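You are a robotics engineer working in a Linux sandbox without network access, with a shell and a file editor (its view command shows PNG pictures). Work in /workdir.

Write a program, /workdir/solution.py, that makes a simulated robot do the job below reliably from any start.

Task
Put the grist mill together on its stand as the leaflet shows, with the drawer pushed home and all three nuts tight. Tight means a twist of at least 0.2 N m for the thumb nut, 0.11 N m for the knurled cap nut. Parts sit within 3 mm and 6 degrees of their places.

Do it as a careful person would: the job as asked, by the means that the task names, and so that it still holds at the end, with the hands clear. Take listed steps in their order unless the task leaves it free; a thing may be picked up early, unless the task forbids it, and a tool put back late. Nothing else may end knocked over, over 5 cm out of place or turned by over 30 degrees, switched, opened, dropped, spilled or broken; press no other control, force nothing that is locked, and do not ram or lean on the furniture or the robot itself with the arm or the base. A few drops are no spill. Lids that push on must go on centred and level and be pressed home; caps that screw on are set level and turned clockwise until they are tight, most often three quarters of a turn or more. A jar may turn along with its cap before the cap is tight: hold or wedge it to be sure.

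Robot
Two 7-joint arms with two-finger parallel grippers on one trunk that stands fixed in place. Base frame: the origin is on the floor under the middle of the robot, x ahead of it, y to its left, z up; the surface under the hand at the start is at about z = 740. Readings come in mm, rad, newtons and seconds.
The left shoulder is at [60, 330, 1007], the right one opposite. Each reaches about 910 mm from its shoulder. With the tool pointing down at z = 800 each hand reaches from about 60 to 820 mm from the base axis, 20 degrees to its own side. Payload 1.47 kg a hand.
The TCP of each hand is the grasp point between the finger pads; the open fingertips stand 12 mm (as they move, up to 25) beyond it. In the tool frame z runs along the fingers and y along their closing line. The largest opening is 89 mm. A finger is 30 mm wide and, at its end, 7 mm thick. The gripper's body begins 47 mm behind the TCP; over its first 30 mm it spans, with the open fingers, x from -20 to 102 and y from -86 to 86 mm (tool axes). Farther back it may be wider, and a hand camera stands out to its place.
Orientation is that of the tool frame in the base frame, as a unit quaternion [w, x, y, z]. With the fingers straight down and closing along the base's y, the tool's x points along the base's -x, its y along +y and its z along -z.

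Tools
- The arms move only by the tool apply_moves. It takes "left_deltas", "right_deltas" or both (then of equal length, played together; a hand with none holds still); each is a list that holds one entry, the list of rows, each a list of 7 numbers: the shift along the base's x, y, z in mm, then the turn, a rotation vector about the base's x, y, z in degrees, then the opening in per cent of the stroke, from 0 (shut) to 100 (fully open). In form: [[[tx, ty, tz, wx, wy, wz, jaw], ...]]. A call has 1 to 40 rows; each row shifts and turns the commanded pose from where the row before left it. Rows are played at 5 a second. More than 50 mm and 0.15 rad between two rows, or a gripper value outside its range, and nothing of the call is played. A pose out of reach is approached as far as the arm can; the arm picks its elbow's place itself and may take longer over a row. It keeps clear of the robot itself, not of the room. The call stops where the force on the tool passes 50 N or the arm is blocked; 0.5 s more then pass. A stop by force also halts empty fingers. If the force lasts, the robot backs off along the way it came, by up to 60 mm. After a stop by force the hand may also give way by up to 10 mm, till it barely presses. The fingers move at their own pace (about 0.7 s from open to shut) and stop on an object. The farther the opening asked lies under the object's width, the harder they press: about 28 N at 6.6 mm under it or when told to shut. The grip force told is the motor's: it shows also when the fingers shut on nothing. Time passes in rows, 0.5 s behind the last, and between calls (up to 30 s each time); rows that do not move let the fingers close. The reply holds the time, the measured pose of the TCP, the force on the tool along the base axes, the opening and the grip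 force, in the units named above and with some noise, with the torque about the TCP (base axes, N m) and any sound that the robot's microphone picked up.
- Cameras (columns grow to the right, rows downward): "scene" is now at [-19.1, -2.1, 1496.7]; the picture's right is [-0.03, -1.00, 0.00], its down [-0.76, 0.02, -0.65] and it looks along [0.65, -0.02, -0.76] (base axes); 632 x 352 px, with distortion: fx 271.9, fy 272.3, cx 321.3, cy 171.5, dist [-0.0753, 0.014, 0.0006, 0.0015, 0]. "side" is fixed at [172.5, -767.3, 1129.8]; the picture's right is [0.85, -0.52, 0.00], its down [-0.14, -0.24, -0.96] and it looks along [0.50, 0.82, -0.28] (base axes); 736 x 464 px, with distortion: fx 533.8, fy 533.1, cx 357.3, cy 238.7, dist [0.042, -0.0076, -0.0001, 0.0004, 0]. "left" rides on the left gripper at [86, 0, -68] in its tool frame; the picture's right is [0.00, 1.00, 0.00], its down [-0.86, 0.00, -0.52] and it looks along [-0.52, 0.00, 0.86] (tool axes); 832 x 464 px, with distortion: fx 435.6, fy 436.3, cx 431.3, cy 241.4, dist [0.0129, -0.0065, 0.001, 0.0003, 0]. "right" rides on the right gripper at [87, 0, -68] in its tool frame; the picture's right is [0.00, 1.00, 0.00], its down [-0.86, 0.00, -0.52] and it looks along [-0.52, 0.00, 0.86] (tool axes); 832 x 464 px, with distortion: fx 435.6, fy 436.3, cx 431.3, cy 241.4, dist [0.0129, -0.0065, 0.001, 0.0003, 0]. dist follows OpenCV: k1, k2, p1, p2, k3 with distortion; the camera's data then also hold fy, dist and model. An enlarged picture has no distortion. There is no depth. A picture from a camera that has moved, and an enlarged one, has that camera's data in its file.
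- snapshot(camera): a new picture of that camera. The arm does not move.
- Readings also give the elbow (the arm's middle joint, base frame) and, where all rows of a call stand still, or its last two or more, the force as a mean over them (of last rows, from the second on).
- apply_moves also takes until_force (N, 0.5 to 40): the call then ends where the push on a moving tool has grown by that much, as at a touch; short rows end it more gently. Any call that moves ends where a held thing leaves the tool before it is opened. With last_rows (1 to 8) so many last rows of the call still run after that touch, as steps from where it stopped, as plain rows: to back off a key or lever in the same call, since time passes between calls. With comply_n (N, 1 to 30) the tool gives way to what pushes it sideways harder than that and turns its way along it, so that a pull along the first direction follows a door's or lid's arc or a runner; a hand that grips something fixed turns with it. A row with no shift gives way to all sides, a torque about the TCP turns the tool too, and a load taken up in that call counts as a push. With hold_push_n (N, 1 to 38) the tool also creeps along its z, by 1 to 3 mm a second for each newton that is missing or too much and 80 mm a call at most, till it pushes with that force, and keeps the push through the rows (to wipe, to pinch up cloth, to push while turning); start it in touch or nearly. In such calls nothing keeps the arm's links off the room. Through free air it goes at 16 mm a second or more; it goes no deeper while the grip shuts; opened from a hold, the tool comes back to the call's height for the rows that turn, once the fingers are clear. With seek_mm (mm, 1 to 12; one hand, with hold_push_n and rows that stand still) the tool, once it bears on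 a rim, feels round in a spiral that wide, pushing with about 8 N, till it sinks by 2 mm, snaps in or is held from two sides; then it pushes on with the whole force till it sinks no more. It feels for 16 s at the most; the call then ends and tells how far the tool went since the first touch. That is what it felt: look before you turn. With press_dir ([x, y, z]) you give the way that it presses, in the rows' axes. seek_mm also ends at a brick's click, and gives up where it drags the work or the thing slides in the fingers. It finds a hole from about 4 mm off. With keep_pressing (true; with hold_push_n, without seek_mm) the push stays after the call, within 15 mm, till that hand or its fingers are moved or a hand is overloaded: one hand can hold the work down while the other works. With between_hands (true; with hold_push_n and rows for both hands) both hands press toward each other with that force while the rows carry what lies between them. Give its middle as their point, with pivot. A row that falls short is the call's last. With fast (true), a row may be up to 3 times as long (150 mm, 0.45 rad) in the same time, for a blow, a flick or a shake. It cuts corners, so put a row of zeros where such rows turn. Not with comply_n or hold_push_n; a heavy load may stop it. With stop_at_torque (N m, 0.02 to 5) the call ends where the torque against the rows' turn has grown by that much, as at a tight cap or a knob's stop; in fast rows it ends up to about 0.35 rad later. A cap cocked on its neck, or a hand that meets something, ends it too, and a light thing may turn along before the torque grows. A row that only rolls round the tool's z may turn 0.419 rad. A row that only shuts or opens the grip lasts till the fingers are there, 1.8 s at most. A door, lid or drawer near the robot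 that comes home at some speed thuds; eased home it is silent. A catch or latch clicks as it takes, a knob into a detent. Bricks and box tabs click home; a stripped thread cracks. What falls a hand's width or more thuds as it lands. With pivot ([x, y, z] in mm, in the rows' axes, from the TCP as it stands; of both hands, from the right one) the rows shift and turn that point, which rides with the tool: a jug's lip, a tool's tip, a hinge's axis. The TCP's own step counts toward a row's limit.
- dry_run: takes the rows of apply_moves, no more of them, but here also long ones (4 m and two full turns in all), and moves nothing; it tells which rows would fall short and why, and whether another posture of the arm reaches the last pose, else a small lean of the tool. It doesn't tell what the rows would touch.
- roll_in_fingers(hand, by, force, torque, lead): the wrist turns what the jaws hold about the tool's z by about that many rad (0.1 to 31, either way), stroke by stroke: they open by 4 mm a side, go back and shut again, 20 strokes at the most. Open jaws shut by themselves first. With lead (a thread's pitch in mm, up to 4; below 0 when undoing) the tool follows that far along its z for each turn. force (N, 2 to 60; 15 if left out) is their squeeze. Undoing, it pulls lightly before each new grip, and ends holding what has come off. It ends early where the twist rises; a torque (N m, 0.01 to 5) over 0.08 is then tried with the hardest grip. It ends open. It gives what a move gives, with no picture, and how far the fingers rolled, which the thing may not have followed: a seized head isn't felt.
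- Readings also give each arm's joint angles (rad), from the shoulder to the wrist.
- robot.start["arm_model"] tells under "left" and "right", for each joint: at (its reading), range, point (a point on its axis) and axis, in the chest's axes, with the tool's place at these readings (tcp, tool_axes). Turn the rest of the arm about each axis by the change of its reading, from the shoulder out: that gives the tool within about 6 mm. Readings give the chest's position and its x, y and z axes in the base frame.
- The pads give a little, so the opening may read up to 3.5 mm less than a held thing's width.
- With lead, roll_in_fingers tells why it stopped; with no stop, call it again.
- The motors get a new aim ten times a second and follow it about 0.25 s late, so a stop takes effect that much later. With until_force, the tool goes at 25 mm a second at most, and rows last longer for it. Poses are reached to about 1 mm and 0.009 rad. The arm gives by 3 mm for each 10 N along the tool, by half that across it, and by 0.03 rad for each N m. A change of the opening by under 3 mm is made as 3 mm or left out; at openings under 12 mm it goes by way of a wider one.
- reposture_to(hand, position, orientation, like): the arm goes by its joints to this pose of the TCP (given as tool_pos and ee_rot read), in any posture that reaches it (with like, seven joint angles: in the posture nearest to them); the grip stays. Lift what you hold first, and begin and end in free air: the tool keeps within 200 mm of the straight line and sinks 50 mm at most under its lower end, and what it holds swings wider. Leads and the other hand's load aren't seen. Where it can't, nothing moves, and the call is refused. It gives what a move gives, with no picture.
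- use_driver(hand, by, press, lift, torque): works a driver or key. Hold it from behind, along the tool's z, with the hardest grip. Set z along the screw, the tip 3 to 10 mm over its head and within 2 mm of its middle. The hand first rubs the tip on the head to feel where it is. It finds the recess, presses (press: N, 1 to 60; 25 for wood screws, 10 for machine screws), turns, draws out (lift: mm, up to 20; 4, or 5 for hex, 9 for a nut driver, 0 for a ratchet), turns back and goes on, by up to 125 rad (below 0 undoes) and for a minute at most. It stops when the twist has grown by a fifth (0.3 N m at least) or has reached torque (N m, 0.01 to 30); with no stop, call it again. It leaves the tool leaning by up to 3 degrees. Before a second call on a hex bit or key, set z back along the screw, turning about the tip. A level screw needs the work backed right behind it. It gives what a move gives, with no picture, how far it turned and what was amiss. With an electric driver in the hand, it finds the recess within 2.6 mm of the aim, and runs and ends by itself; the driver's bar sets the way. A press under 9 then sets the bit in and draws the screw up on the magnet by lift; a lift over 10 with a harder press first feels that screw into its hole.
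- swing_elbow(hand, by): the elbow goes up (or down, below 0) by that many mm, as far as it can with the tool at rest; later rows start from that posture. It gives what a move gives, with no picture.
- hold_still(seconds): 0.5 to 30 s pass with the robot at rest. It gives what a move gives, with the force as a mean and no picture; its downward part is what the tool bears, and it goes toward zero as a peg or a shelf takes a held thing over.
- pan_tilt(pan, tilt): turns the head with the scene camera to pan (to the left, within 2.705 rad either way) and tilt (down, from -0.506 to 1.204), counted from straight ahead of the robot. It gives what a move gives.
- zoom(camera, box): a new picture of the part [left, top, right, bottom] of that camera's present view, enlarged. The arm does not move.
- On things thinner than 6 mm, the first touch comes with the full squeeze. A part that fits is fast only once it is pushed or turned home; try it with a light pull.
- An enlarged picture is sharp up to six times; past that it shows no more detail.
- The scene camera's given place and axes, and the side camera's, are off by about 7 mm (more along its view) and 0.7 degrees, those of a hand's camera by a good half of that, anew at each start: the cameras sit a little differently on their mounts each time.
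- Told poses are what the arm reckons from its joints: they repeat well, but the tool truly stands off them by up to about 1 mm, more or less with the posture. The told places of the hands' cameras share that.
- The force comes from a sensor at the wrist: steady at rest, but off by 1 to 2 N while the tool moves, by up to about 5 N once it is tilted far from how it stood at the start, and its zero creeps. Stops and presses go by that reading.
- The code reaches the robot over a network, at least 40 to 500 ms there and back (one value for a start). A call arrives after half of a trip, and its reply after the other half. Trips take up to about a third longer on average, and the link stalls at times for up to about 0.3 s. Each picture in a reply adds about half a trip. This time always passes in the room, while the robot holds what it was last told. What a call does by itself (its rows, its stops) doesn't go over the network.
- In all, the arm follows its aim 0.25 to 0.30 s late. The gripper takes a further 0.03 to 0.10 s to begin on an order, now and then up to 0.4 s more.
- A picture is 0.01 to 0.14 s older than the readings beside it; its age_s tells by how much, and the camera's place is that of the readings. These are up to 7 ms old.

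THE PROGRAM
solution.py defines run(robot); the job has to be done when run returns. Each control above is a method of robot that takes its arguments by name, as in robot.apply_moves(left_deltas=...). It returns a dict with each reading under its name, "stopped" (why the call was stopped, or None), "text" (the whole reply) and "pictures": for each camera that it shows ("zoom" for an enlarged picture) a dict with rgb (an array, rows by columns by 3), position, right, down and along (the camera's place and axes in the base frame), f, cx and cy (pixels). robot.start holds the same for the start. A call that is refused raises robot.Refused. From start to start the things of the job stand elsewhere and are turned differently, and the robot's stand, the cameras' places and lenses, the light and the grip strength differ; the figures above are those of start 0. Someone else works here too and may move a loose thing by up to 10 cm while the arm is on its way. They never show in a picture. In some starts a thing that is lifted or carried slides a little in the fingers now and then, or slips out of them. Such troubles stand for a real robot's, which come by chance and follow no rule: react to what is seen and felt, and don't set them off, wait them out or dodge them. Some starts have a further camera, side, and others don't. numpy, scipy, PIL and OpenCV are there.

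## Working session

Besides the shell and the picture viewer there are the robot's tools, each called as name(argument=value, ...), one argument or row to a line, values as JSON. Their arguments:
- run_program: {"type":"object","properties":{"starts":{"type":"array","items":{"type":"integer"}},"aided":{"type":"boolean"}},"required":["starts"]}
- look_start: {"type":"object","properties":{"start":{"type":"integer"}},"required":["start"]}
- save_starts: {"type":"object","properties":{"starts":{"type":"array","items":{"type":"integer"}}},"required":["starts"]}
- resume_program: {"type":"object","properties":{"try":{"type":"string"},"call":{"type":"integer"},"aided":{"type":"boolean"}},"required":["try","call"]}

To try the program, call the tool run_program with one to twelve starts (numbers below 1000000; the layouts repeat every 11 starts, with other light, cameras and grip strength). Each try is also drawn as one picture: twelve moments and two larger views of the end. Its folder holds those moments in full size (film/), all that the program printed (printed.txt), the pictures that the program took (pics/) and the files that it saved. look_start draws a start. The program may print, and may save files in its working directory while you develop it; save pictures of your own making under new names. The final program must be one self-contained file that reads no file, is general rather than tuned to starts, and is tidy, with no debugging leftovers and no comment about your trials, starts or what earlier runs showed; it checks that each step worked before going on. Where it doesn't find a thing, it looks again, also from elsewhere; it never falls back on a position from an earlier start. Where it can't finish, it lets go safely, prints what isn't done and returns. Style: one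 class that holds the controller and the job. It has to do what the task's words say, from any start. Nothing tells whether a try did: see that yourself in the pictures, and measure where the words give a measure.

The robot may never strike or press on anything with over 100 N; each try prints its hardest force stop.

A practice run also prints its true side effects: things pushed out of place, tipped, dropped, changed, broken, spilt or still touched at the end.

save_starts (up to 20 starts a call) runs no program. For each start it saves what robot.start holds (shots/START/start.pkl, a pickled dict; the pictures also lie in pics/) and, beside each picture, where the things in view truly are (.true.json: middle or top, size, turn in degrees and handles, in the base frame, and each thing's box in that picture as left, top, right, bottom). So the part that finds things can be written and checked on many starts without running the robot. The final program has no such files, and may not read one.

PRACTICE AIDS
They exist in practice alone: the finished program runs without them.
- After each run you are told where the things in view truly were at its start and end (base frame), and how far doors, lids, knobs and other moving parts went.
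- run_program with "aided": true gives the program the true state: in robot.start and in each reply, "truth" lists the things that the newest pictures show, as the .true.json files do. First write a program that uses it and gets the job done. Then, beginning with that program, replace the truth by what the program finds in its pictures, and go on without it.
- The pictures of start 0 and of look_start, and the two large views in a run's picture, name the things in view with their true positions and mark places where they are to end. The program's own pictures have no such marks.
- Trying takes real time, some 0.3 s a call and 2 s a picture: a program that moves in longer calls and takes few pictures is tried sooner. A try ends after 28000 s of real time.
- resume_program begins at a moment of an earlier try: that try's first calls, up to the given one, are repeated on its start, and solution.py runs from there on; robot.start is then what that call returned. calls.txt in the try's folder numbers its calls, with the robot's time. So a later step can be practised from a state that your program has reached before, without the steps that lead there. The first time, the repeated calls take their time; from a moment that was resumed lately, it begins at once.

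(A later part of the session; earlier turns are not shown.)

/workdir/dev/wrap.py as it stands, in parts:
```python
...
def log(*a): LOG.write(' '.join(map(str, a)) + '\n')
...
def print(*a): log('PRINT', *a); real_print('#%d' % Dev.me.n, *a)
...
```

run_program(
  starts=[35,36,37,38,39,40,41,42,43,44],
  aided=true,
)

```text
start 35: the program ran to its end; ended at 533 s after 360 calls; force stops 0; side effects: none; picture: runs/019_start35/film.png
truly, at the start (base frame, mm): grits drawer middle [348.0, 314.0, 760.0], turned 117.0 degrees; sieve ring middle [686.0, 128.0, 745.0], turned 48.0 degrees; brass bush middle [688.0, -482.0, 748.0], turned 92.0 degrees; brass bush middle [839.0, -355.0, 748.0], turned -52.0 degrees; mill spindle middle [745.0, -334.0, 816.0], turned -92.0 degrees; cone burr middle [719.0, -119.0, 751.0], turned 91.0 degrees; feed worm middle [884.0, -403.0, 752.0], turned -14.0 degrees; burr housing middle [391.0, 71.0, 758.0], turned -79.0 degrees; ring burr middle [525.0, 176.0, 751.0], turned -40.0 degrees; enamel hopper middle [621.0, 379.0, 763.0], turned -137.0 degrees; spacer sleeve middle [749.0, -224.0, 790.0], turned -92.0 degrees; spacer sleeve middle [747.0, -274.0, 790.0], turned -92.0 degrees; bridge bar middle [691.0, -282.0, 760.0], turned -92.0 degrees; mill crank middle [773.0, -32.0, 759.0], turned -42.0 degrees; thumb nut middle [615.0, -433.0, 746.0], turned 110.0 degrees; thumb nut middle [558.0, -276.0, 746.0], turned 113.0 degrees
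truly, at the end (base frame, mm): grits drawer middle [468.0, 163.0, 760.0], turned 8.0 degrees; sieve ring middle [744.0, 169.0, 745.0], turned 34.0 degrees; brass bush middle [688.0, -482.0, 748.0], turned 92.0 degrees; brass bush middle [473.0, -147.0, 751.0], turned 96.0 degrees; mill spindle middle [372.0, -262.0, 748.0], turned -33.0 degrees; cone burr middle [498.0, -313.0, 751.0], turned -142.0 degrees; feed worm middle [887.0, -414.0, 752.0], turned -15.0 degrees; burr housing middle [622.0, 106.0, 774.0], turned -20.0 degrees; ring burr middle [472.0, -67.0, 751.0], turned 143.0 degrees; enamel hopper middle [621.0, 379.0, 763.0], turned -137.0 degrees; spacer sleeve middle [749.0, -224.0, 790.0], turned -92.0 degrees; spacer sleeve middle [523.0, -180.0, 748.0], turned -71.0 degrees; bridge bar middle [580.0, -352.0, 744.0], turned -94.0 degrees; mill crank middle [773.0, -32.0, 759.0], turned -42.0 degrees; thumb nut middle [634.0, -433.0, 746.0], turned 115.0 degrees; thumb nut middle [557.0, -276.0, 746.0], turned 114.0 degrees

start 36: the program ran to its end; ended at 534 s after 352 calls; force stops 0; side effects: mill bush0 on the floor; picture: runs/019_start36/film.png
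truly, at the start (base frame, mm): grits drawer middle [626.0, 314.0, 760.0], turned -95.0 degrees; sieve ring middle [560.0, 141.0, 745.0], turned 53.0 degrees; brass bush middle [536.0, -267.0, 748.0], turned -173.0 degrees; mill spindle middle [734.0, -293.0, 816.0], turned -88.0 degrees; cone burr middle [522.0, -4.0, 751.0], turned 131.0 degrees; feed worm middle [577.0, -131.0, 752.0], turned -110.0 degrees; burr housing middle [769.0, 239.0, 758.0], turned -99.0 degrees; ring burr middle [531.0, 496.0, 751.0], turned -35.0 degrees; enamel hopper middle [728.0, 447.0, 763.0], turned -87.0 degrees; spacer sleeve middle [731.0, -183.0, 790.0], turned -88.0 degrees; spacer sleeve middle [733.0, -233.0, 790.0], turned -88.0 degrees; bridge bar middle [677.0, -245.0, 760.0], turned -88.0 degrees; mill crank middle [396.0, 185.0, 759.0], turned 109.0 degrees; thumb nut middle [598.0, -190.0, 746.0], turned -144.0 degrees; thumb nut middle [519.0, -205.0, 746.0], turned -19.0 degrees; knurled cap nut middle [830.0, -348.0, 747.0], turned -111.0 degrees
truly, at the end (base frame, mm): grits drawer middle [636.0, 324.0, 760.0], turned -97.0 degrees; sieve ring middle [560.0, 141.0, 745.0], turned 53.0 degrees; brass bush middle [624.0, -260.0, 748.0], turned -150.0 degrees; mill spindle middle [647.0, -26.0, 866.0], turned 172.0 degrees; cone burr middle [576.0, 277.0, 756.0], turned 55.0 degrees; feed worm middle [713.0, 27.0, 812.0], turned -85.0 degrees; burr housing middle [769.0, 239.0, 758.0], turned -99.0 degrees; ring burr middle [467.0, 197.0, 751.0], turned 180.0 degrees; enamel hopper middle [728.0, 447.0, 763.0], turned -87.0 degrees; spacer sleeve middle [731.0, -183.0, 790.0], turned -88.0 degrees; spacer sleeve middle [733.0, -233.0, 790.0], turned -88.0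 degrees; bridge bar middle [677.0, -245.0, 760.0], turned -88.0 degrees; mill crank middle [434.0, 88.0, 748.0], turned 121.0 degrees; thumb nut middle [505.0, -319.0, 746.0], turned 139.0 degrees; thumb nut middle [519.0, -205.0, 746.0], turned -19.0 degrees; knurled cap nut middle [396.0, -378.0, 747.0], turned 172.0 degrees

start 37: the program ran to its end; ended at 537 s after 360 calls; force stops 0; side effects: none; picture: runs/019_start37/film.png
truly, at the start (base frame, mm): grits drawer middle [430.0, 404.0, 760.0], turned -121.0 degrees; sieve ring middle [338.0, 71.0, 745.0], turned -124.0 degrees; brass bush middle [817.0, -184.0, 748.0], turned -113.0 degrees; brass bush middle [440.0, -200.0, 748.0], turned -94.0 degrees; mill spindle middle [708.0, -325.0, 816.0], turned -67.0 degrees; cone burr middle [762.0, -505.0, 751.0], turned 111.0 degrees; feed worm middle [723.0, -145.0, 752.0], turned 4.0 degrees; burr housing middle [599.0, 130.0, 758.0], turned -171.0 degrees; ring burr middle [502.0, -98.0, 751.0], turned 154.0 degrees; enamel hopper middle [698.0, 253.0, 763.0], turned -169.0 degrees; spacer sleeve middle [664.0, -224.0, 790.0], turned -67.0 degrees; spacer sleeve middle [684.0, -270.0, 790.0], turned -67.0 degrees; bridge bar middle [636.0, -301.0, 760.0], turned -67.0 degrees; mill crank middle [578.0, 294.0, 759.0], turned -119.0 degrees; thumb nut middle [749.0, -70.0, 746.0], turned -100.0 degrees; thumb nut middle [874.0, -455.0, 746.0], turned 116.0 degrees
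truly, at the end (base frame, mm): grits drawer middle [468.0, -90.0, 768.0], turned 79.0 degrees; sieve ring middle [432.0, 47.0, 751.0], turned 132.0 degrees; brass bush middle [817.0, -184.0, 748.0], turned -113.0 degrees; brass bush middle [492.0, -374.0, 748.0], turned 154.0 degrees; mill spindle middle [436.0, -69.0, 748.0], turned 71.0 degrees; cone burr middle [264.0, -257.0, 756.0], turned 18.0 degrees; feed worm middle [723.0, -145.0, 752.0], turned 4.0 degrees; burr housing middle [469.0, 121.0, 758.0], turned 69.0 degrees; ring burr middle [564.0, 155.0, 768.0], turned 109.0 degrees; enamel hopper middle [698.0, 253.0, 763.0], turned -169.0 degrees; spacer sleeve middle [664.0, -224.0, 790.0], turned -67.0 degrees; spacer sleeve middle [684.0, -270.0, 790.0], turned -67.0 degrees; bridge bar middle [636.0, -301.0, 760.0], turned -67.0 degrees; mill crank middle [339.0, 70.0, 752.0], turned 77.0 degrees; thumb nut middle [749.0, -70.0, 746.0], turned -100.0 degrees; thumb nut middle [386.0, -182.0, 746.0], turned -115.0 degrees

start 38: the program ran to its end; ended at 536 s after 361 calls; force stops 0; side effects: none; picture: runs/019_start38/film.png
truly, at the start (base frame, mm): grits drawer middle [572.0, 392.0, 760.0], turned -105.0 degrees; sieve ring middle [538.0, 5.0, 745.0], turned 71.0 degrees; brass bush middle [562.0, -194.0, 748.0], turned 157.0 degrees; brass bush middle [371.0, -124.0, 748.0], turned 71.0 degrees; mill spindle middle [787.0, -314.0, 816.0], turned -72.0 degrees; cone burr middle [542.0, -132.0, 751.0], turned 129.0 degrees; feed worm middle [630.0, -169.0, 752.0], turned 111.0 degrees; burr housing middle [697.0, 242.0, 758.0], turned 163.0 degrees; ring burr middle [550.0, 126.0, 751.0], turned 26.0 degrees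; enamel hopper middle [748.0, 446.0, 763.0], turned -146.0 degrees; spacer sleeve middle [754.0, -210.0, 790.0], turned -72.0 degrees; spacer sleeve middle [769.0, -257.0, 790.0], turned -72.0 degrees; bridge bar middle [719.0, -284.0, 760.0], turned -72.0 degrees; mill crank middle [845.0, 25.0, 759.0], turned 15.0 degrees; thumb nut middle [679.0, -125.0, 746.0], turned -86.0 degrees; thumb nut middle [502.0, -249.0, 746.0], turned -48.0 degrees
truly, at the end (base frame, mm): grits drawer middle [533.0, 321.0, 760.0], turned -180.0 degrees; sieve ring middle [537.0, 4.0, 745.0], turned 69.0 degrees; brass bush middle [593.0, -102.0, 748.0], turned -146.0 degrees; brass bush middle [516.0, 193.0, 751.0], turned 153.0 degrees; mill spindle middle [787.0, -314.0, 816.0], turned -72.0 degrees; cone burr middle [595.0, 44.0, 754.0], turned 25.0 degrees; feed worm middle [699.0, -15.0, 812.0], turned -22.0 degrees; burr housing middle [697.0, 242.0, 758.0], turned 163.0 degrees; ring burr middle [510.0, 185.0, 751.0], turned -92.0 degrees; enamel hopper middle [748.0, 446.0, 763.0], turned -146.0 degrees; spacer sleeve middle [754.0, -210.0, 790.0], turned -72.0 degrees; spacer sleeve middle [769.0, -257.0, 790.0], turned -72.0 degrees; bridge bar middle [719.0, -284.0, 760.0], turned -72.0 degrees; mill crank middle [372.0, 293.0, 752.0], turned 10.0 degrees; thumb nut middle [464.0, -185.0, 746.0], turned -90.0 degrees; thumb nut middle [502.0, -249.0, 746.0], turned -48.0 degrees

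start 39: the program crashed; ended at 392 s after 263 calls; force stops 0; side effects: mill cone on the floor; picture: runs/019_start39/film.png
truly, at the start (base frame, mm): grits drawer middle [479.0, 342.0, 760.0], turned 3.0 degrees; sieve ring middle [777.0, -10.0, 745.0], turned -156.0 degrees; brass bush middle [393.0, -80.0, 748.0], turned -105.0 degrees; brass bush middle [515.0, -399.0, 748.0], turned -29.0 degrees; mill spindle middle [762.0, -326.0, 816.0], turned -103.0 degrees; cone burr middle [540.0, -169.0, 751.0], turned 125.0 degrees; feed worm middle [635.0, -385.0, 752.0], turned 90.0 degrees; burr housing middle [734.0, 176.0, 758.0], turned -88.0 degrees; ring burr middle [567.0, 229.0, 751.0], turned 75.0 degrees; enamel hopper middle [706.0, 423.0, 763.0], turned -29.0 degrees; spacer sleeve middle [786.0, -219.0, 790.0], turned -103.0 degrees; spacer sleeve middle [775.0, -268.0, 790.0], turned -103.0 degrees; bridge bar middle [718.0, -265.0, 760.0], turned -103.0 degrees; mill crank middle [556.0, 122.0, 759.0], turned 114.0 degrees; thumb nut middle [465.0, -252.0, 746.0], turned -10.0 degrees; thumb nut middle [465.0, 26.0, 746.0], turned 33.0 degrees
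truly, at the end (base frame, mm): grits drawer middle [638.0, 131.0, 762.0], turned 39.0 degrees; sieve ring middle [792.0, -13.0, 745.0], turned -140.0 degrees; brass bush middle [393.0, -80.0, 748.0], turned -105.0 degrees; brass bush middle [801.0, -19.0, 754.0], turned 22.0 degrees; mill spindle middle [762.0, -326.0, 816.0], turned -103.0 degrees; cone burr middle [163.0, 355.0, 11.0], turned -7.0 degrees; feed worm middle [635.0, -385.0, 752.0], turned 90.0 degrees; burr housing middle [734.0, 176.0, 758.0], turned -88.0 degrees; ring burr middle [567.0, 230.0, 751.0], turned 75.0 degrees; enamel hopper middle [246.0, -27.0, 780.0], turned -73.0 degrees; spacer sleeve middle [786.0, -219.0, 790.0], turned -103.0 degrees; spacer sleeve middle [775.0, -268.0, 790.0], turned -103.0 degrees; bridge bar middle [718.0, -265.0, 760.0], turned -103.0 degrees; mill crank middle [820.0, -22.0, 752.0], turned 132.0 degrees; thumb nut middle [550.0, -278.0, 746.0], turned -16.0 degrees; thumb nut middle [465.0, 26.0, 746.0], turned 33.0 degrees
Traceback (most recent call last):
  File "solution.py", line 1742, in run
    for x, y in SURVEY: m.look_down(hand, x, m.stand[1, 3] + side * y)
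                        ~~~~~~~~~~~^^^^^^^^^^^^^^^^^^^^^^^^^^^^^^^^^^^
  File "solution.py", line 1070, in look_down
    if self.face([hand], [viewpoint([x, y, TABLE], 180, -31, reach) for reach in (430, 390)]):
       ~~~~~~~~~^^^^^^^^^^^^^^^^^^^^^^^^^^^^^^^^^^^^^^^^^^^^^^^^^^^^^^^^^^^^^^^^^^^^^^^^^^^^^
  File "solution.py", line 1065, in face
    self.travel(stance.hand, stance.joints)
    ~~~~~~~~~~~^^^^^^^^^^^^^^^^^^^^^^^^^^^^
  File "solution.py", line 987, in travel
    for joints in self.route(hand, goal):
                  ~~~~~~~~~~^^^^^^^^^^^^
  File "solution.py", line 966, in route
    raise Trouble("there is no clear way for the arm")
<run_path>.Trouble: there is no clear way for the arm

start 40: the program ran to its end; ended at 475 s after 334 calls; force stops 0; side effects: none; picture: runs/019_start40/film.png
truly, at the start (base frame, mm): grits drawer middle [483.0, 362.0, 760.0], turned -161.0 degrees; sieve ring middle [511.0, 75.0, 745.0], turned 37.0 degrees; brass bush middle [669.0, 102.0, 748.0], turned -83.0 degrees; brass bush middle [449.0, 6.0, 748.0], turned -18.0 degrees; mill spindle middle [705.0, -284.0, 816.0], turned -84.0 degrees; cone burr middle [727.0, 80.0, 751.0], turned -157.0 degrees; feed worm middle [887.0, -106.0, 752.0], turned -104.0 degrees; burr housing middle [688.0, 238.0, 758.0], turned 169.0 degrees; ring burr middle [510.0, 176.0, 751.0], turned -137.0 degrees; enamel hopper middle [705.0, 411.0, 763.0], turned -2.0 degrees; spacer sleeve middle [695.0, -174.0, 790.0], turned -84.0 degrees; spacer sleeve middle [700.0, -224.0, 790.0], turned -84.0 degrees; bridge bar middle [645.0, -239.0, 760.0], turned -84.0 degrees; mill crank middle [460.0, -70.0, 759.0], turned 147.0 degrees; thumb nut middle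 [749.0, 1.0, 746.0], turned 0.0 degrees; thumb nut middle [808.0, -68.0, 746.0], turned 93.0 degrees
truly, at the end (base frame, mm): grits drawer middle [383.0, -8.0, 760.0], turned -68.0 degrees; sieve ring middle [682.0, 210.0, 781.0], turned 161.0 degrees; brass bush middle [669.0, 102.0, 748.0], turned -83.0 degrees; brass bush middle [449.0, 13.0, 748.0], turned -42.0 degrees; mill spindle middle [496.0, -304.0, 748.0], turned -163.0 degrees; cone burr middle [727.0, 80.0, 751.0], turned -157.0 degrees; feed worm middle [493.0, -434.0, 754.0], turned 125.0 degrees; burr housing middle [688.0, 238.0, 758.0], turned 169.0 degrees; ring burr middle [510.0, 176.0, 751.0], turned -137.0 degrees; enamel hopper middle [705.0, 411.0, 763.0], turned -2.0 degrees; spacer sleeve middle [513.0, -217.0, 748.0], turned -156.0 degrees; spacer sleeve middle [432.0, -328.0, 748.0], turned -31.0 degrees; bridge bar middle [394.0, -274.0, 744.0], turned -101.0 degrees; mill crank middle [461.0, -71.0, 759.0], turned 147.0 degrees; thumb nut middle [410.0, -260.0, 754.0], turned -173.0 degrees; thumb nut middle [808.0, -68.0, 746.0], turned 93.0 degrees

start 41: the program crashed; ended at 320 s after 170 calls; force stops 0; side effects: none; picture: runs/019_start41/film.png
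truly, at the start (base frame, mm): grits drawer middle [445.0, 304.0, 760.0], turned -7.0 degrees; sieve ring middle [426.0, -44.0, 745.0], turned -4.0 degrees; brass bush middle [795.0, -131.0, 748.0], turned -94.0 degrees; brass bush middle [504.0, -105.0, 748.0], turned -127.0 degrees; mill spindle middle [697.0, -366.0, 816.0], turned -91.0 degrees; cone burr middle [843.0, -293.0, 751.0], turned -93.0 degrees; feed worm middle [363.0, -311.0, 752.0], turned 59.0 degrees; burr housing middle [626.0, 180.0, 758.0], turned 151.0 degrees; ring burr middle [741.0, 55.0, 751.0], turned 94.0 degrees; enamel hopper middle [697.0, 347.0, 763.0], turned -163.0 degrees; spacer sleeve middle [699.0, -256.0, 790.0], turned -91.0 degrees; spacer sleeve middle [698.0, -306.0, 790.0], turned -91.0 degrees; bridge bar middle [642.0, -315.0, 760.0], turned -91.0 degrees; mill crank middle [790.0, -85.0, 759.0], turned -2.0 degrees; thumb nut middle [510.0, -43.0, 746.0], turned 45.0 degrees; thumb nut middle [685.0, -149.0, 746.0], turned -92.0 degrees
truly, at the end (base frame, mm): grits drawer middle [445.0, 304.0, 760.0], turned -7.0 degrees; sieve ring middle [426.0, -44.0, 745.0], turned -4.0 degrees; brass bush middle [795.0, -131.0, 748.0], turned -94.0 degrees; brass bush middle [504.0, -105.0, 748.0], turned -127.0 degrees; mill spindle middle [393.0, -292.0, 748.0], turned 169.0 degrees; cone burr middle [534.0, -54.0, 756.0], turned -86.0 degrees; feed worm middle [361.0, -310.0, 752.0], turned 59.0 degrees; burr housing middle [626.0, 180.0, 758.0], turned 151.0 degrees; ring burr middle [741.0, 55.0, 751.0], turned 94.0 degrees; enamel hopper middle [697.0, 347.0, 763.0], turned -163.0 degrees; spacer sleeve middle [699.0, -256.0, 790.0], turned -91.0 degrees; spacer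 sleeve middle [698.0, -306.0, 790.0], turned -91.0 degrees; bridge bar middle [443.0, 29.0, 754.0], turned 149.0 degrees; mill crank middle [790.0, -85.0, 759.0], turned -2.0 degrees; thumb nut middle [504.0, -45.0, 746.0], turned 42.0 degrees; thumb nut middle [685.0, -149.0, 746.0], turned -92.0 degrees
Traceback (most recent call last):
  File "solution.py", line 1742, in run
    for x, y in SURVEY: m.look_down(hand, x, m.stand[1, 3] + side * y)
                        ~~~~~~~~~~~^^^^^^^^^^^^^^^^^^^^^^^^^^^^^^^^^^^
  File "solution.py", line 1070, in look_down
    if self.face([hand], [viewpoint([x, y, TABLE], 180, -31, reach) for reach in (430, 390)]):
       ~~~~~~~~~^^^^^^^^^^^^^^^^^^^^^^^^^^^^^^^^^^^^^^^^^^^^^^^^^^^^^^^^^^^^^^^^^^^^^^^^^^^^^
  File "solution.py", line 1064, in face
    self.take_turn(stance.hand)
    ~~~~~~~~~~~~~~^^^^^^^^^^^^^
  File "solution.py", line 997, in take_turn
    self.park(OTHER[hand])
    ~~~~~~~~~^^^^^^^^^^^^^
  File "solution.py", line 993, in park
    self.travel(hand, rest)
    ~~~~~~~~~~~^^^^^^^^^^^^
  File "solution.py", line 987, in travel
    for joints in self.route(hand, goal):
                  ~~~~~~~~~~^^^^^^^^^^^^
  File "solution.py", line 966, in route
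    raise Trouble("there is no clear way for the arm")
<run_path>.Trouble: there is no clear way for the arm

start 42: the program ran to its end; ended at 624 s after 355 calls; force stops 0; side effects: mill housing is still touched; picture: runs/019_start42/film.png
truly, at the start (base frame, mm): grits drawer middle [466.0, 471.0, 760.0], turned -94.0 degrees; sieve ring middle [474.0, 217.0, 745.0], turned 17.0 degrees; brass bush middle [602.0, -193.0, 748.0], turned 87.0 degrees; brass bush middle [804.0, -8.0, 748.0], turned -138.0 degrees; mill spindle middle [746.0, -225.0, 816.0], turned -90.0 degrees; cone burr middle [483.0, -333.0, 751.0], turned -92.0 degrees; feed worm middle [493.0, 99.0, 752.0], turned 84.0 degrees; burr housing middle [722.0, 320.0, 758.0], turned -77.0 degrees; ring burr middle [405.0, 335.0, 751.0], turned -3.0 degrees; enamel hopper middle [703.0, 483.0, 763.0], turned -103.0 degrees; spacer sleeve middle [746.0, -115.0, 790.0], turned -90.0 degrees; spacer sleeve middle [746.0, -165.0, 790.0], turned -90.0 degrees; bridge bar middle [690.0, -175.0, 760.0], turned -90.0 degrees; mill crank middle [759.0, 82.0, 759.0], turned 131.0 degrees; thumb nut middle [626.0, -49.0, 746.0], turned -69.0 degrees; thumb nut middle [529.0, -79.0, 746.0], turned -68.0 degrees
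truly, at the end (base frame, mm): grits drawer middle [308.0, 210.0, 760.0], turned 21.0 degrees; sieve ring middle [474.0, 217.0, 745.0], turned 18.0 degrees; brass bush middle [602.0, -193.0, 748.0], turned 87.0 degrees; brass bush middle [530.0, 224.0, 751.0], turned 105.0 degrees; mill spindle middle [591.0, -113.0, 748.0], turned -53.0 degrees; cone burr middle [486.0, -331.0, 751.0], turned -93.0 degrees; feed worm middle [491.0, 101.0, 752.0], turned 84.0 degrees; burr housing middle [156.0, -80.0, 758.0], turned -76.0 degrees; ring burr middle [627.0, 321.0, 751.0], turned -46.0 degrees; enamel hopper middle [436.0, 132.0, 763.0], turned 28.0 degrees; spacer sleeve middle [746.0, -115.0, 790.0], turned -90.0 degrees; spacer sleeve middle [746.0, -165.0, 790.0], turned -90.0 degrees; bridge bar middle [723.0, 4.0, 744.0], turned 97.0 degrees; mill crank middle [577.0, 381.0, 752.0], turned -142.0 degrees; thumb nut middle [628.0, -43.0, 746.0], turned -65.0 degrees; thumb nut middle [529.0, -79.0, 746.0], turned -68.0 degrees

start 43: the program ran to its end; ended at 314 s after 233 calls; force stops 0; side effects: none; picture: runs/019_start43/film.png
truly, at the start (base frame, mm): grits drawer middle [483.0, 345.0, 760.0], turned -147.0 degrees; sieve ring middle [673.0, 123.0, 745.0], turned 123.0 degrees; brass bush middle [866.0, -233.0, 748.0], turned 180.0 degrees; brass bush middle [542.0, -206.0, 748.0], turned -164.0 degrees; mill spindle middle [706.0, -374.0, 816.0], turned -83.0 degrees; cone burr middle [541.0, 59.0, 751.0], turned -110.0 degrees; feed worm middle [364.0, -153.0, 752.0], turned -102.0 degrees; burr housing middle [810.0, -104.0, 758.0], turned -164.0 degrees; ring burr middle [416.0, 134.0, 751.0], turned -49.0 degrees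; enamel hopper middle [678.0, 245.0, 763.0], turned 96.0 degrees; spacer sleeve middle [692.0, -265.0, 790.0], turned -83.0 degrees; spacer sleeve middle [699.0, -314.0, 790.0], turned -83.0 degrees; bridge bar middle [644.0, -332.0, 760.0], turned -83.0 degrees; mill crank middle [714.0, -198.0, 759.0], turned -6.0 degrees; thumb nut middle [457.0, -121.0, 746.0], turned -93.0 degrees; thumb nut middle [472.0, -348.0, 746.0], turned -69.0 degrees
truly, at the end (base frame, mm): grits drawer middle [483.0, 345.0, 760.0], turned -147.0 degrees; sieve ring middle [700.0, 98.0, 745.0], turned 119.0 degrees; brass bush middle [866.0, -233.0, 748.0], turned 180.0 degrees; brass bush middle [542.0, -206.0, 748.0], turned -164.0 degrees; mill spindle middle [706.0, -374.0, 816.0], turned -83.0 degrees; cone burr middle [651.0, 128.0, 751.0], turned -125.0 degrees; feed worm middle [364.0, -153.0, 752.0], turned -102.0 degrees; burr housing middle [810.0, -104.0, 758.0], turned -164.0 degrees; ring burr middle [513.0, 161.0, 751.0], turned -96.0 degrees; enamel hopper middle [678.0, 245.0, 763.0], turned 96.0 degrees; spacer sleeve middle [692.0, -265.0, 790.0], turned -83.0 degrees; spacer sleeve middle [699.0, -314.0, 790.0], turned -83.0 degrees; bridge bar middle [644.0, -332.0, 760.0], turned -83.0 degrees; mill crank middle [385.0, -213.0, 748.0], turned 36.0 degrees; thumb nut middle [457.0, -121.0, 746.0], turned -93.0 degrees; thumb nut middle [472.0, -348.0, 746.0], turned -69.0 degrees

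start 44: the program ran to its end; ended at 507 s after 331 calls; force stops 0; side effects: none; picture: runs/019_start44/film.png
truly, at the start (base frame, mm): grits drawer middle [565.0, 263.0, 760.0], turned -160.0 degrees; sieve ring middle [719.0, 436.0, 745.0], turned 85.0 degrees; brass bush middle [494.0, -316.0, 748.0], turned -40.0 degrees; brass bush middle [771.0, -146.0, 748.0], turned 152.0 degrees; mill spindle middle [731.0, -345.0, 816.0], turned -84.0 degrees; cone burr middle [553.0, -319.0, 751.0], turned 148.0 degrees; feed worm middle [481.0, -74.0, 752.0], turned 128.0 degrees; burr housing middle [681.0, 130.0, 758.0], turned 6.0 degrees; ring burr middle [455.0, 190.0, 751.0], turned 8.0 degrees; enamel hopper middle [693.0, 264.0, 763.0], turned 86.0 degrees; spacer sleeve middle [720.0, -236.0, 790.0], turned -84.0 degrees; spacer sleeve middle [725.0, -286.0, 790.0], turned -84.0 degrees; bridge bar middle [670.0, -301.0, 760.0], turned -84.0 degrees; mill crank middle [469.0, 82.0, 759.0], turned 79.0 degrees; thumb nut middle [537.0, -88.0, 746.0], turned -12.0 degrees; thumb nut middle [879.0, -284.0, 746.0], turned 175.0 degrees
truly, at the end (base frame, mm): grits drawer middle [565.0, 263.0, 760.0], turned -160.0 degrees; sieve ring middle [719.0, 436.0, 745.0], turned 85.0 degrees; brass bush middle [494.0, -316.0, 748.0], turned -40.0 degrees; brass bush middle [588.0, -276.0, 750.0], turned -38.0 degrees; mill spindle middle [492.0, -209.0, 748.0], turned 61.0 degrees; cone burr middle [533.0, -122.0, 751.0], turned 99.0 degrees; feed worm middle [497.0, -88.0, 752.0], turned 137.0 degrees; burr housing middle [450.0, -61.0, 764.0], turned -164.0 degrees; ring burr middle [694.0, 261.0, 764.0], turned 24.0 degrees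; enamel hopper middle [696.0, 262.0, 763.0], turned 83.0 degrees; spacer sleeve middle [630.0, -175.0, 782.0], turned 158.0 degrees; spacer sleeve middle [526.0, -380.0, 748.0], turned -122.0 degrees; bridge bar middle [447.0, -33.0, 744.0], turned -151.0 degrees; mill crank middle [469.0, 82.0, 759.0], turned 79.0 degrees; thumb nut middle [537.0, -88.0, 746.0], turned -12.0 degrees; thumb nut middle [879.0, -284.0, 746.0], turned 175.0 degrees
```

```bash
cd /workdir; python3 - <<'E'
import glob,re,ast,collections
D=collections.defaultdict(list)
for f in sorted(glob.glob('runs/019_*/log.txt')):
    for l in open(f):
        if l.startswith('DROP'):
            m=re.match(r'DROP (\w+) (\w+) \[(.*?)\] (.*)',l); t=ast.literal_eval(m[4]); at=[float(x) for x in m[3].split()]
            D[m[1]].append('%s:%s h%d'%(f[14:16],m[2][:4],at[2]-740)+(' t%d z%d d%d'%(t['tilt'],t['foot_top_z'][0]-740,((t['centre'][0]-at[0])**2+(t['centre'][1]-at[1])**2)**.5) if t else ' ?'))
        elif l.startswith(('TROUB','STUCK','NO DROP')): D['trouble'].append(f[14:16]+' '+l.strip()[:60])
for k,v in D.items(): print(k,' | '.join(v))
E
```

```text
trouble 35 TROUBLE2 there is no clear way for the arm | 35 TROUBLE worm the part slipped out of the fingers | 35 TROUBLE2 there is no clear way for the arm | 35 TROUBLE cap the part isn't where it was | 35 TROUBLE2 the arm can't go there (it found no way there; noth | 35 TROUBLE nut the part isn't where it was | 36 TROUBLE2 the arm can't go there (it found no way there; noth | 36 TROUBLE2 there is no clear way for the arm | 36 TROUBLE housing there is no clear way for the arm | 36 TROUBLE crank the part slipped out of the fingers | 36 TROUBLE drawer the part isn't where it was | 36 TROUBLE2 the arm can't go there (it found no way there; noth | 37 TROUBLE2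 the arm can't go there (it found no way there; noth | 37 TROUBLE2 there is no clear way for the arm | 37 TROUBLE2 there is no clear way for the arm | 37 TROUBLE hopper there is no clear way for the arm | 37 TROUBLE2 there is no clear way for the arm | 37 TROUBLE2 the arm can't go there (it found no way there; noth | 37 TROUBLE2 the arm can't go there (it found no way there; noth | 38 TROUBLE2 the arm can't go there (it found no way there; noth | 38 TROUBLE2 there is no clear way for the arm | 38 TROUBLE sleeve there is no clear way for the arm | 38 TROUBLE nut there is no clear way for the arm | 39 TROUBLE cap the part slipped out of the fingers | 39 TROUBLE nut the part isn't where it was | 39 TROUBLE2 the arm can't go there (it found no way there; noth | 39 TROUBLE2 there is no clear way for the arm | 39 TROUBLE nut there is no clear way for the arm | 39 TROUBLE sieve there is no way to carry the part | 39 TROUBLE spindle there is no clear way for the arm | 39 TROUBLE worm there is no clear way for the arm | 40 TROUBLE2 the arm can't go there (it found no way there; noth | 40 TROUBLE cap there is no way to carry the part | 40 TROUBLE2 there is no clear way for the arm | 40 TROUBLE bush there is no clear way for the arm | 40 TROUBLE housing there is no clear way for the arm | 41 TROUBLE2 there is no clear way for the arm | 41 TROUBLE2 there is no clear way for the arm | 41 TROUBLE drawer there is no clear way for the arm | 41 TROUBLE2 there is no clear way for the arm | 41 TROUBLE nut there is no clear way for the arm | 41 TROUBLE sieve there is no clear way for the arm | 41 TROUBLE nut there is no clear way for the arm | 41 TROUBLE crank there is no clear way for the arm | 41 TROUBLE sleeve there is no clear way for the arm | 41 TROUBLE bush there is no clear way for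 the arm | 41 TROUBLE hopper there is no clear way for the arm | 42 TROUBLE2 the arm can't go there (it found no way there; noth | 42 TROUBLE2 the arm can't go there (it found no way there; noth | 42 TROUBLE2 the arm can't go there (it found no way there; noth | 42 TROUBLE2 there is no clear way for the arm | 42 TROUBLE sieve the part slipped out of the fingers | 42 TROUBLE2 there is no clear way for the arm | 42 TROUBLE cone there is no clear way for the arm | 42 TROUBLE2 there is no clear way for the arm | 43 TROUBLE sieve the fingers have missed the part | 43 TROUBLE2 there is no clear way for the arm | 43 TROUBLE hopper there is no clear way for the arm | 43 TROUBLE drawer there is no clear way for the arm | 43 TROUBLE sleeve there is no clear way for the arm | 43 TROUBLE bar there is no way to carry the part | 43 TROUBLE bush there is no clear way for the arm | 43 TROUBLE cap there is no clear way for the arm | 43 TROUBLE spindle there is no clear way for the arm | 44 TROUBLE2 there is no clear way for the arm | 44 TROUBLE sieve there is no clear way for the arm | 44 TROUBLE2 there is no clear way for the arm | 44 TROUBLE cap something is in the way of the fingers | 44 TROUBLE2 the arm can't go there (it found no way there; noth | 44 TROUBLE nut there is no way to carry the part
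drawer 35:free h58 t0 z0 d3 | 37:free h168 t172 z0 d153 | 38:turn h99 t0 z0 d143 | 39:free h156 t178 z0 d101 | 40:turn h109 t0 z0 d73 | 42:stan h239 t0 z0 d342
worm 35:slip h86 t0 z0 d12 | 36:stan h151 t90 z53 d36 | 38:stan h165 t90 z55 d42 | 40:free h66 t90 z-4 d104
bar 35:turn h80 t0 z0 d17 | 40:part h184 t0 z0 d35 | 42:stan h259 t0 z0 d84
housing 35:turn h101 t90 z-20 d22 | 37:free h137 t0 z0 d1 | 42:stan h274 t0 z0 d434 | 44:part h184 t11 z-3 d19
cone 35:free h104 t0 z0 d21 | 37:part h116 t117 z-8 d111 | 38:turn h107 t9 z-1 d85 | 43:part h59 t0 z0 d15 | 44:part h115 t0 z0 d1
sleeve 35:turn h94 t90 z-3 d75 | 40:turn h68 t90 z-2 d34 | 44:turn h108 t90 z-2 d58 | 44:free h157 t0 z0 d1
bush 35:turn h97 t90 z-1 d10 | 36:free h81 t180 z0 d141 | 36:part h122 t180 z-740 d206 | 37:turn h102 t180 z0 d28 | 38:free h179 t67 z-6 d124 | 38:part h148 t180 z0 d112 | 39:stan h233 t105 z-3 d194 | 44:turn h106 t67 z-7 d5
cap 36:turn h109 ? | 38:turn h99 ? | 39:slip h102 ? | 42:part h169 ?
ring 36:free h112 t0 z0 d48 | 37:turn h105 t90 z-1 d8 | 38:turn h104 t0 z0 d31 | 42:turn h95 t0 z0 d38 | 43:turn h108 t180 z0 d60 | 44:part h153 t19 z4 d10
crank 36:slip h138 t159 z-27 d98 | 37:turn h104 t79 z-5 d119 | 39:stan h186 t105 z-9 d172 | 42:turn h108 t79 z-5 d204
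nut 36:free h150 t180 z0 d117 | 37:free h192 t0 z0 d179 | 38:free h109 t180 z0 d127 | 40:part h167 t180 z8 d35
spindle 36:stan h234 t0 z58 d1 | 37:turn h96 t92 z-9 d63 | 40:turn h106 t92 z-7 d89
sieve 37:turn h79 t15 z-2 d22 | 40:part h97 t0 z36 d6
hopper 39:turn h93 t65 z-22 d193 | 42:free h128 t0 z0 d111
```

```bash
cd /workdir; ls; ls src dev; wc -l src/*; cat src/a_geo.py
```

```text
dev
pics
runs
shots
solution.py
src
start0
v
dev:
base.py
base2.py
build.sh
cal0.pkl
ctx.sh
det.py
dry.py
ed.py
exp1.py
exp2.py
exp3.py
exp4.py
exp5.py
exp6.py
exp7.py
exp8.py
geo.py
kin.py
layout0.pk
layout1.pk
layout10.pk
layout2.pk
layout3.pk
layout4.pk
layout5.pk
layout6.pk
layout7.pk
layout8.pk
lib.py
m1.py
m2.py
mont.py
ortho.py
state.py
state.sh
tools.py
vis.py
wrap.py

src:
a_geo.py
b_solids.py
c_models.py
d_vision.py
e_plan.py
f_find.py
g_mill.py
h_job.py
z_run.py
  133 src/a_geo.py
  116 src/b_solids.py
  159 src/c_models.py
  161 src/d_vision.py
  129 src/e_plan.py
  123 src/f_find.py
  305 src/g_mill.py
  432 src/h_job.py
    4 src/z_run.py
 1562 total
import contextlib
import functools
import itertools
import math
from types import SimpleNamespace as Record

import cv2
import numpy as np
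from scipy.optimize import milp
from scipy.spatial.transform import Rotation

SIDES = {"left": 1, "right": -1}
OTHER = {"left": "right", "right": "left"}


# ---------------------------------------------------------------- poses (4 x 4, mm, degrees)

def shift(x=0.0, y=0.0, z=0.0):
    pose = np.eye(4)
    pose[:3, 3] = x, y, z
    return pose


def spin(vector):
    pose = np.eye(4)
    pose[:3, :3] = cv2.Rodrigues(np.radians(np.array(vector, float)))[0]
    return pose


def turn(yaw):
    return spin([0, 0, yaw])


def upright(x, y, z, yaw=0.0):
    return shift(x, y, z) @ turn(yaw)


def inverse(pose):
    return np.linalg.inv(pose)


def carry(pose, points):
    return np.asarray(points, float) @ pose[:3, :3].T + pose[:3, 3]


def yaw_of(pose):
    return math.degrees(math.atan2(pose[1, 0], pose[0, 0]))


def wrap(angle, period=360.0):
    return (angle + period / 2) % period - period / 2


def rotation_between(a, b):
    return Rotation.from_matrix(b[:3, :3] @ a[:3, :3].T).as_rotvec(degrees=True)


def rolled_as(pose, other):
    """The pose, rolled about its own z to lie nearest to the other."""
    return pose @ turn(yaw_of(inverse(pose) @ other))


def hand_down(yaw=0.0, lean=0.0):
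    """Fingers down, the camera looking along yaw; a positive lean lowers the camera."""
    return turn(yaw) @ spin([0, 180 - lean, 0])


# ---------------------------------------------------------------- arm kinematics

WRIST_REACH = 722


def wrist_of(tools):
    return tools[:, :3, 3] - 247 * tools[:, :3, 2]


def arm_from(model, start):
    chest = np.array(start["chest axes"], float).T
    origin = np.array(start["chest position"], float)
    points, axes = np.array(model["point"]) @ chest.T + origin, np.array(model["axis"]) @ chest.T
    axes /= np.linalg.norm(axes, axis=1)[:, None]
    tool = shift(*(chest @ model["tcp"] + origin))
    tool[:3, :3] = Rotation.from_matrix(chest @ np.array(model["tool_axes"]).T).as_matrix()
    twists = np.zeros((7, 4, 4))
    twists[:, :3, :3], twists[:, :3, 3] = np.cross(np.eye(3), axes[:, None]), np.cross(points, axes)
    return Record(at=np.array(model["at"]), range=np.array(model["range"]), tool=tool, points=points, axes=axes, twists=twists,
                  keep_out=[])


def forward(arm, joints):
    """Tool poses, joint points and joint axes for rows of joint angles."""
    angles = (np.atleast_2d(joints) - arm.at)[..., None, None]
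    frames = np.eye(4) + np.sin(angles) * arm.twists + (1 - np.cos(angles)) * (arm.twists @ arm.twists)
    for k in range(1, 7):
        frames[:, k] = frames[:, k - 1] @ frames[:, k]
    points, axes = (np.einsum("njab,jb->nja", frames[..., :3, :3], vectors) for vectors in (arm.points, arm.axes))
    return frames[:, 6] @ arm.tool, points + frames[..., :3, 3], axes


def solve(arm, poses, seeds, rounds=25):
    """Joint angles near the seeds for each pose, and whether they reach it. The wrist roll is left unbounded."""
    joints, reached = np.array(seeds, float), np.zeros(len(poses), bool)
    active = np.flatnonzero(np.linalg.norm(wrist_of(poses) - arm.points[0], axis=1) < WRIST_REACH)
    for _ in range(rounds):
        if not len(active):
            break
        goals, (tools, points, axes) = poses[active], forward(arm, joints[active])
        twist = Rotation.from_matrix(goals[:, :3, :3] @ tools[:, :3, :3].transpose(0, 2, 1)).as_rotvec()
        error = np.hstack([(goals[:, :3, 3] - tools[:, :3, 3]) / 300, twist])
        reached[active] = np.abs(error).max(1) < 1e-3
        jacobian = np.concatenate([np.cross(axes, tools[:, None, :3, 3] - points) / 300, axes], 2)
        gram = jacobian.transpose(0, 2, 1) @ jacobian + 1e-3 * np.eye(6)
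        step = (jacobian @ np.linalg.solve(gram, error[..., None]))[..., 0]
        joints[active] += step * np.minimum(1, 0.4 / (np.abs(step).max(1, keepdims=True) + 1e-9))
        joints[:, :6] = np.clip(joints[:, :6], arm.range[:6, 0] + 0.1, arm.range[:6, 1] - 0.1)
        active = active[~reached[active]]
    return joints, reached


def postures(arm, poses, swivel=0.0):
    """Elbow-up joint angles for each pose, and whether they reach it."""
    poses = np.asarray(poses).reshape(-1, 4, 4)
    wrists = wrist_of(poses) - arm.points[0]
    rest = forward(arm, [0, 0, 0, 2, 0, 1.2, 0])[1][0, 4] - arm.points[0]
    bearing = np.arctan2(wrists[:, 1], wrists[:, 0]) - math.atan2(rest[1], rest[0])
    seeds = np.tile([0, 0.1, swivel, 2, 0, 1.0, 0], (len(poses), 1))
    seeds[:, 0] = np.radians(wrap(np.degrees(bearing))) * arm.axes[0, 2] - swivel * np.sign(arm.axes[0, 2] * arm.axes[2, 2])
    tools, _, axes = forward(arm, seeds)
    across = np.cross(tools[:, :3, 1], poses[:, :3, 1])
    seeds[:, 6] = np.arctan2((across * axes[:, 6]).sum(1), (tools[:, :3, 1] * poses[:, :3, 1]).sum(1))
    joints, reached = solve(arm, poses, seeds)
    joints[:, 6] = wrap(joints[:, 6], 2 * math.pi)
    return joints, reached
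```

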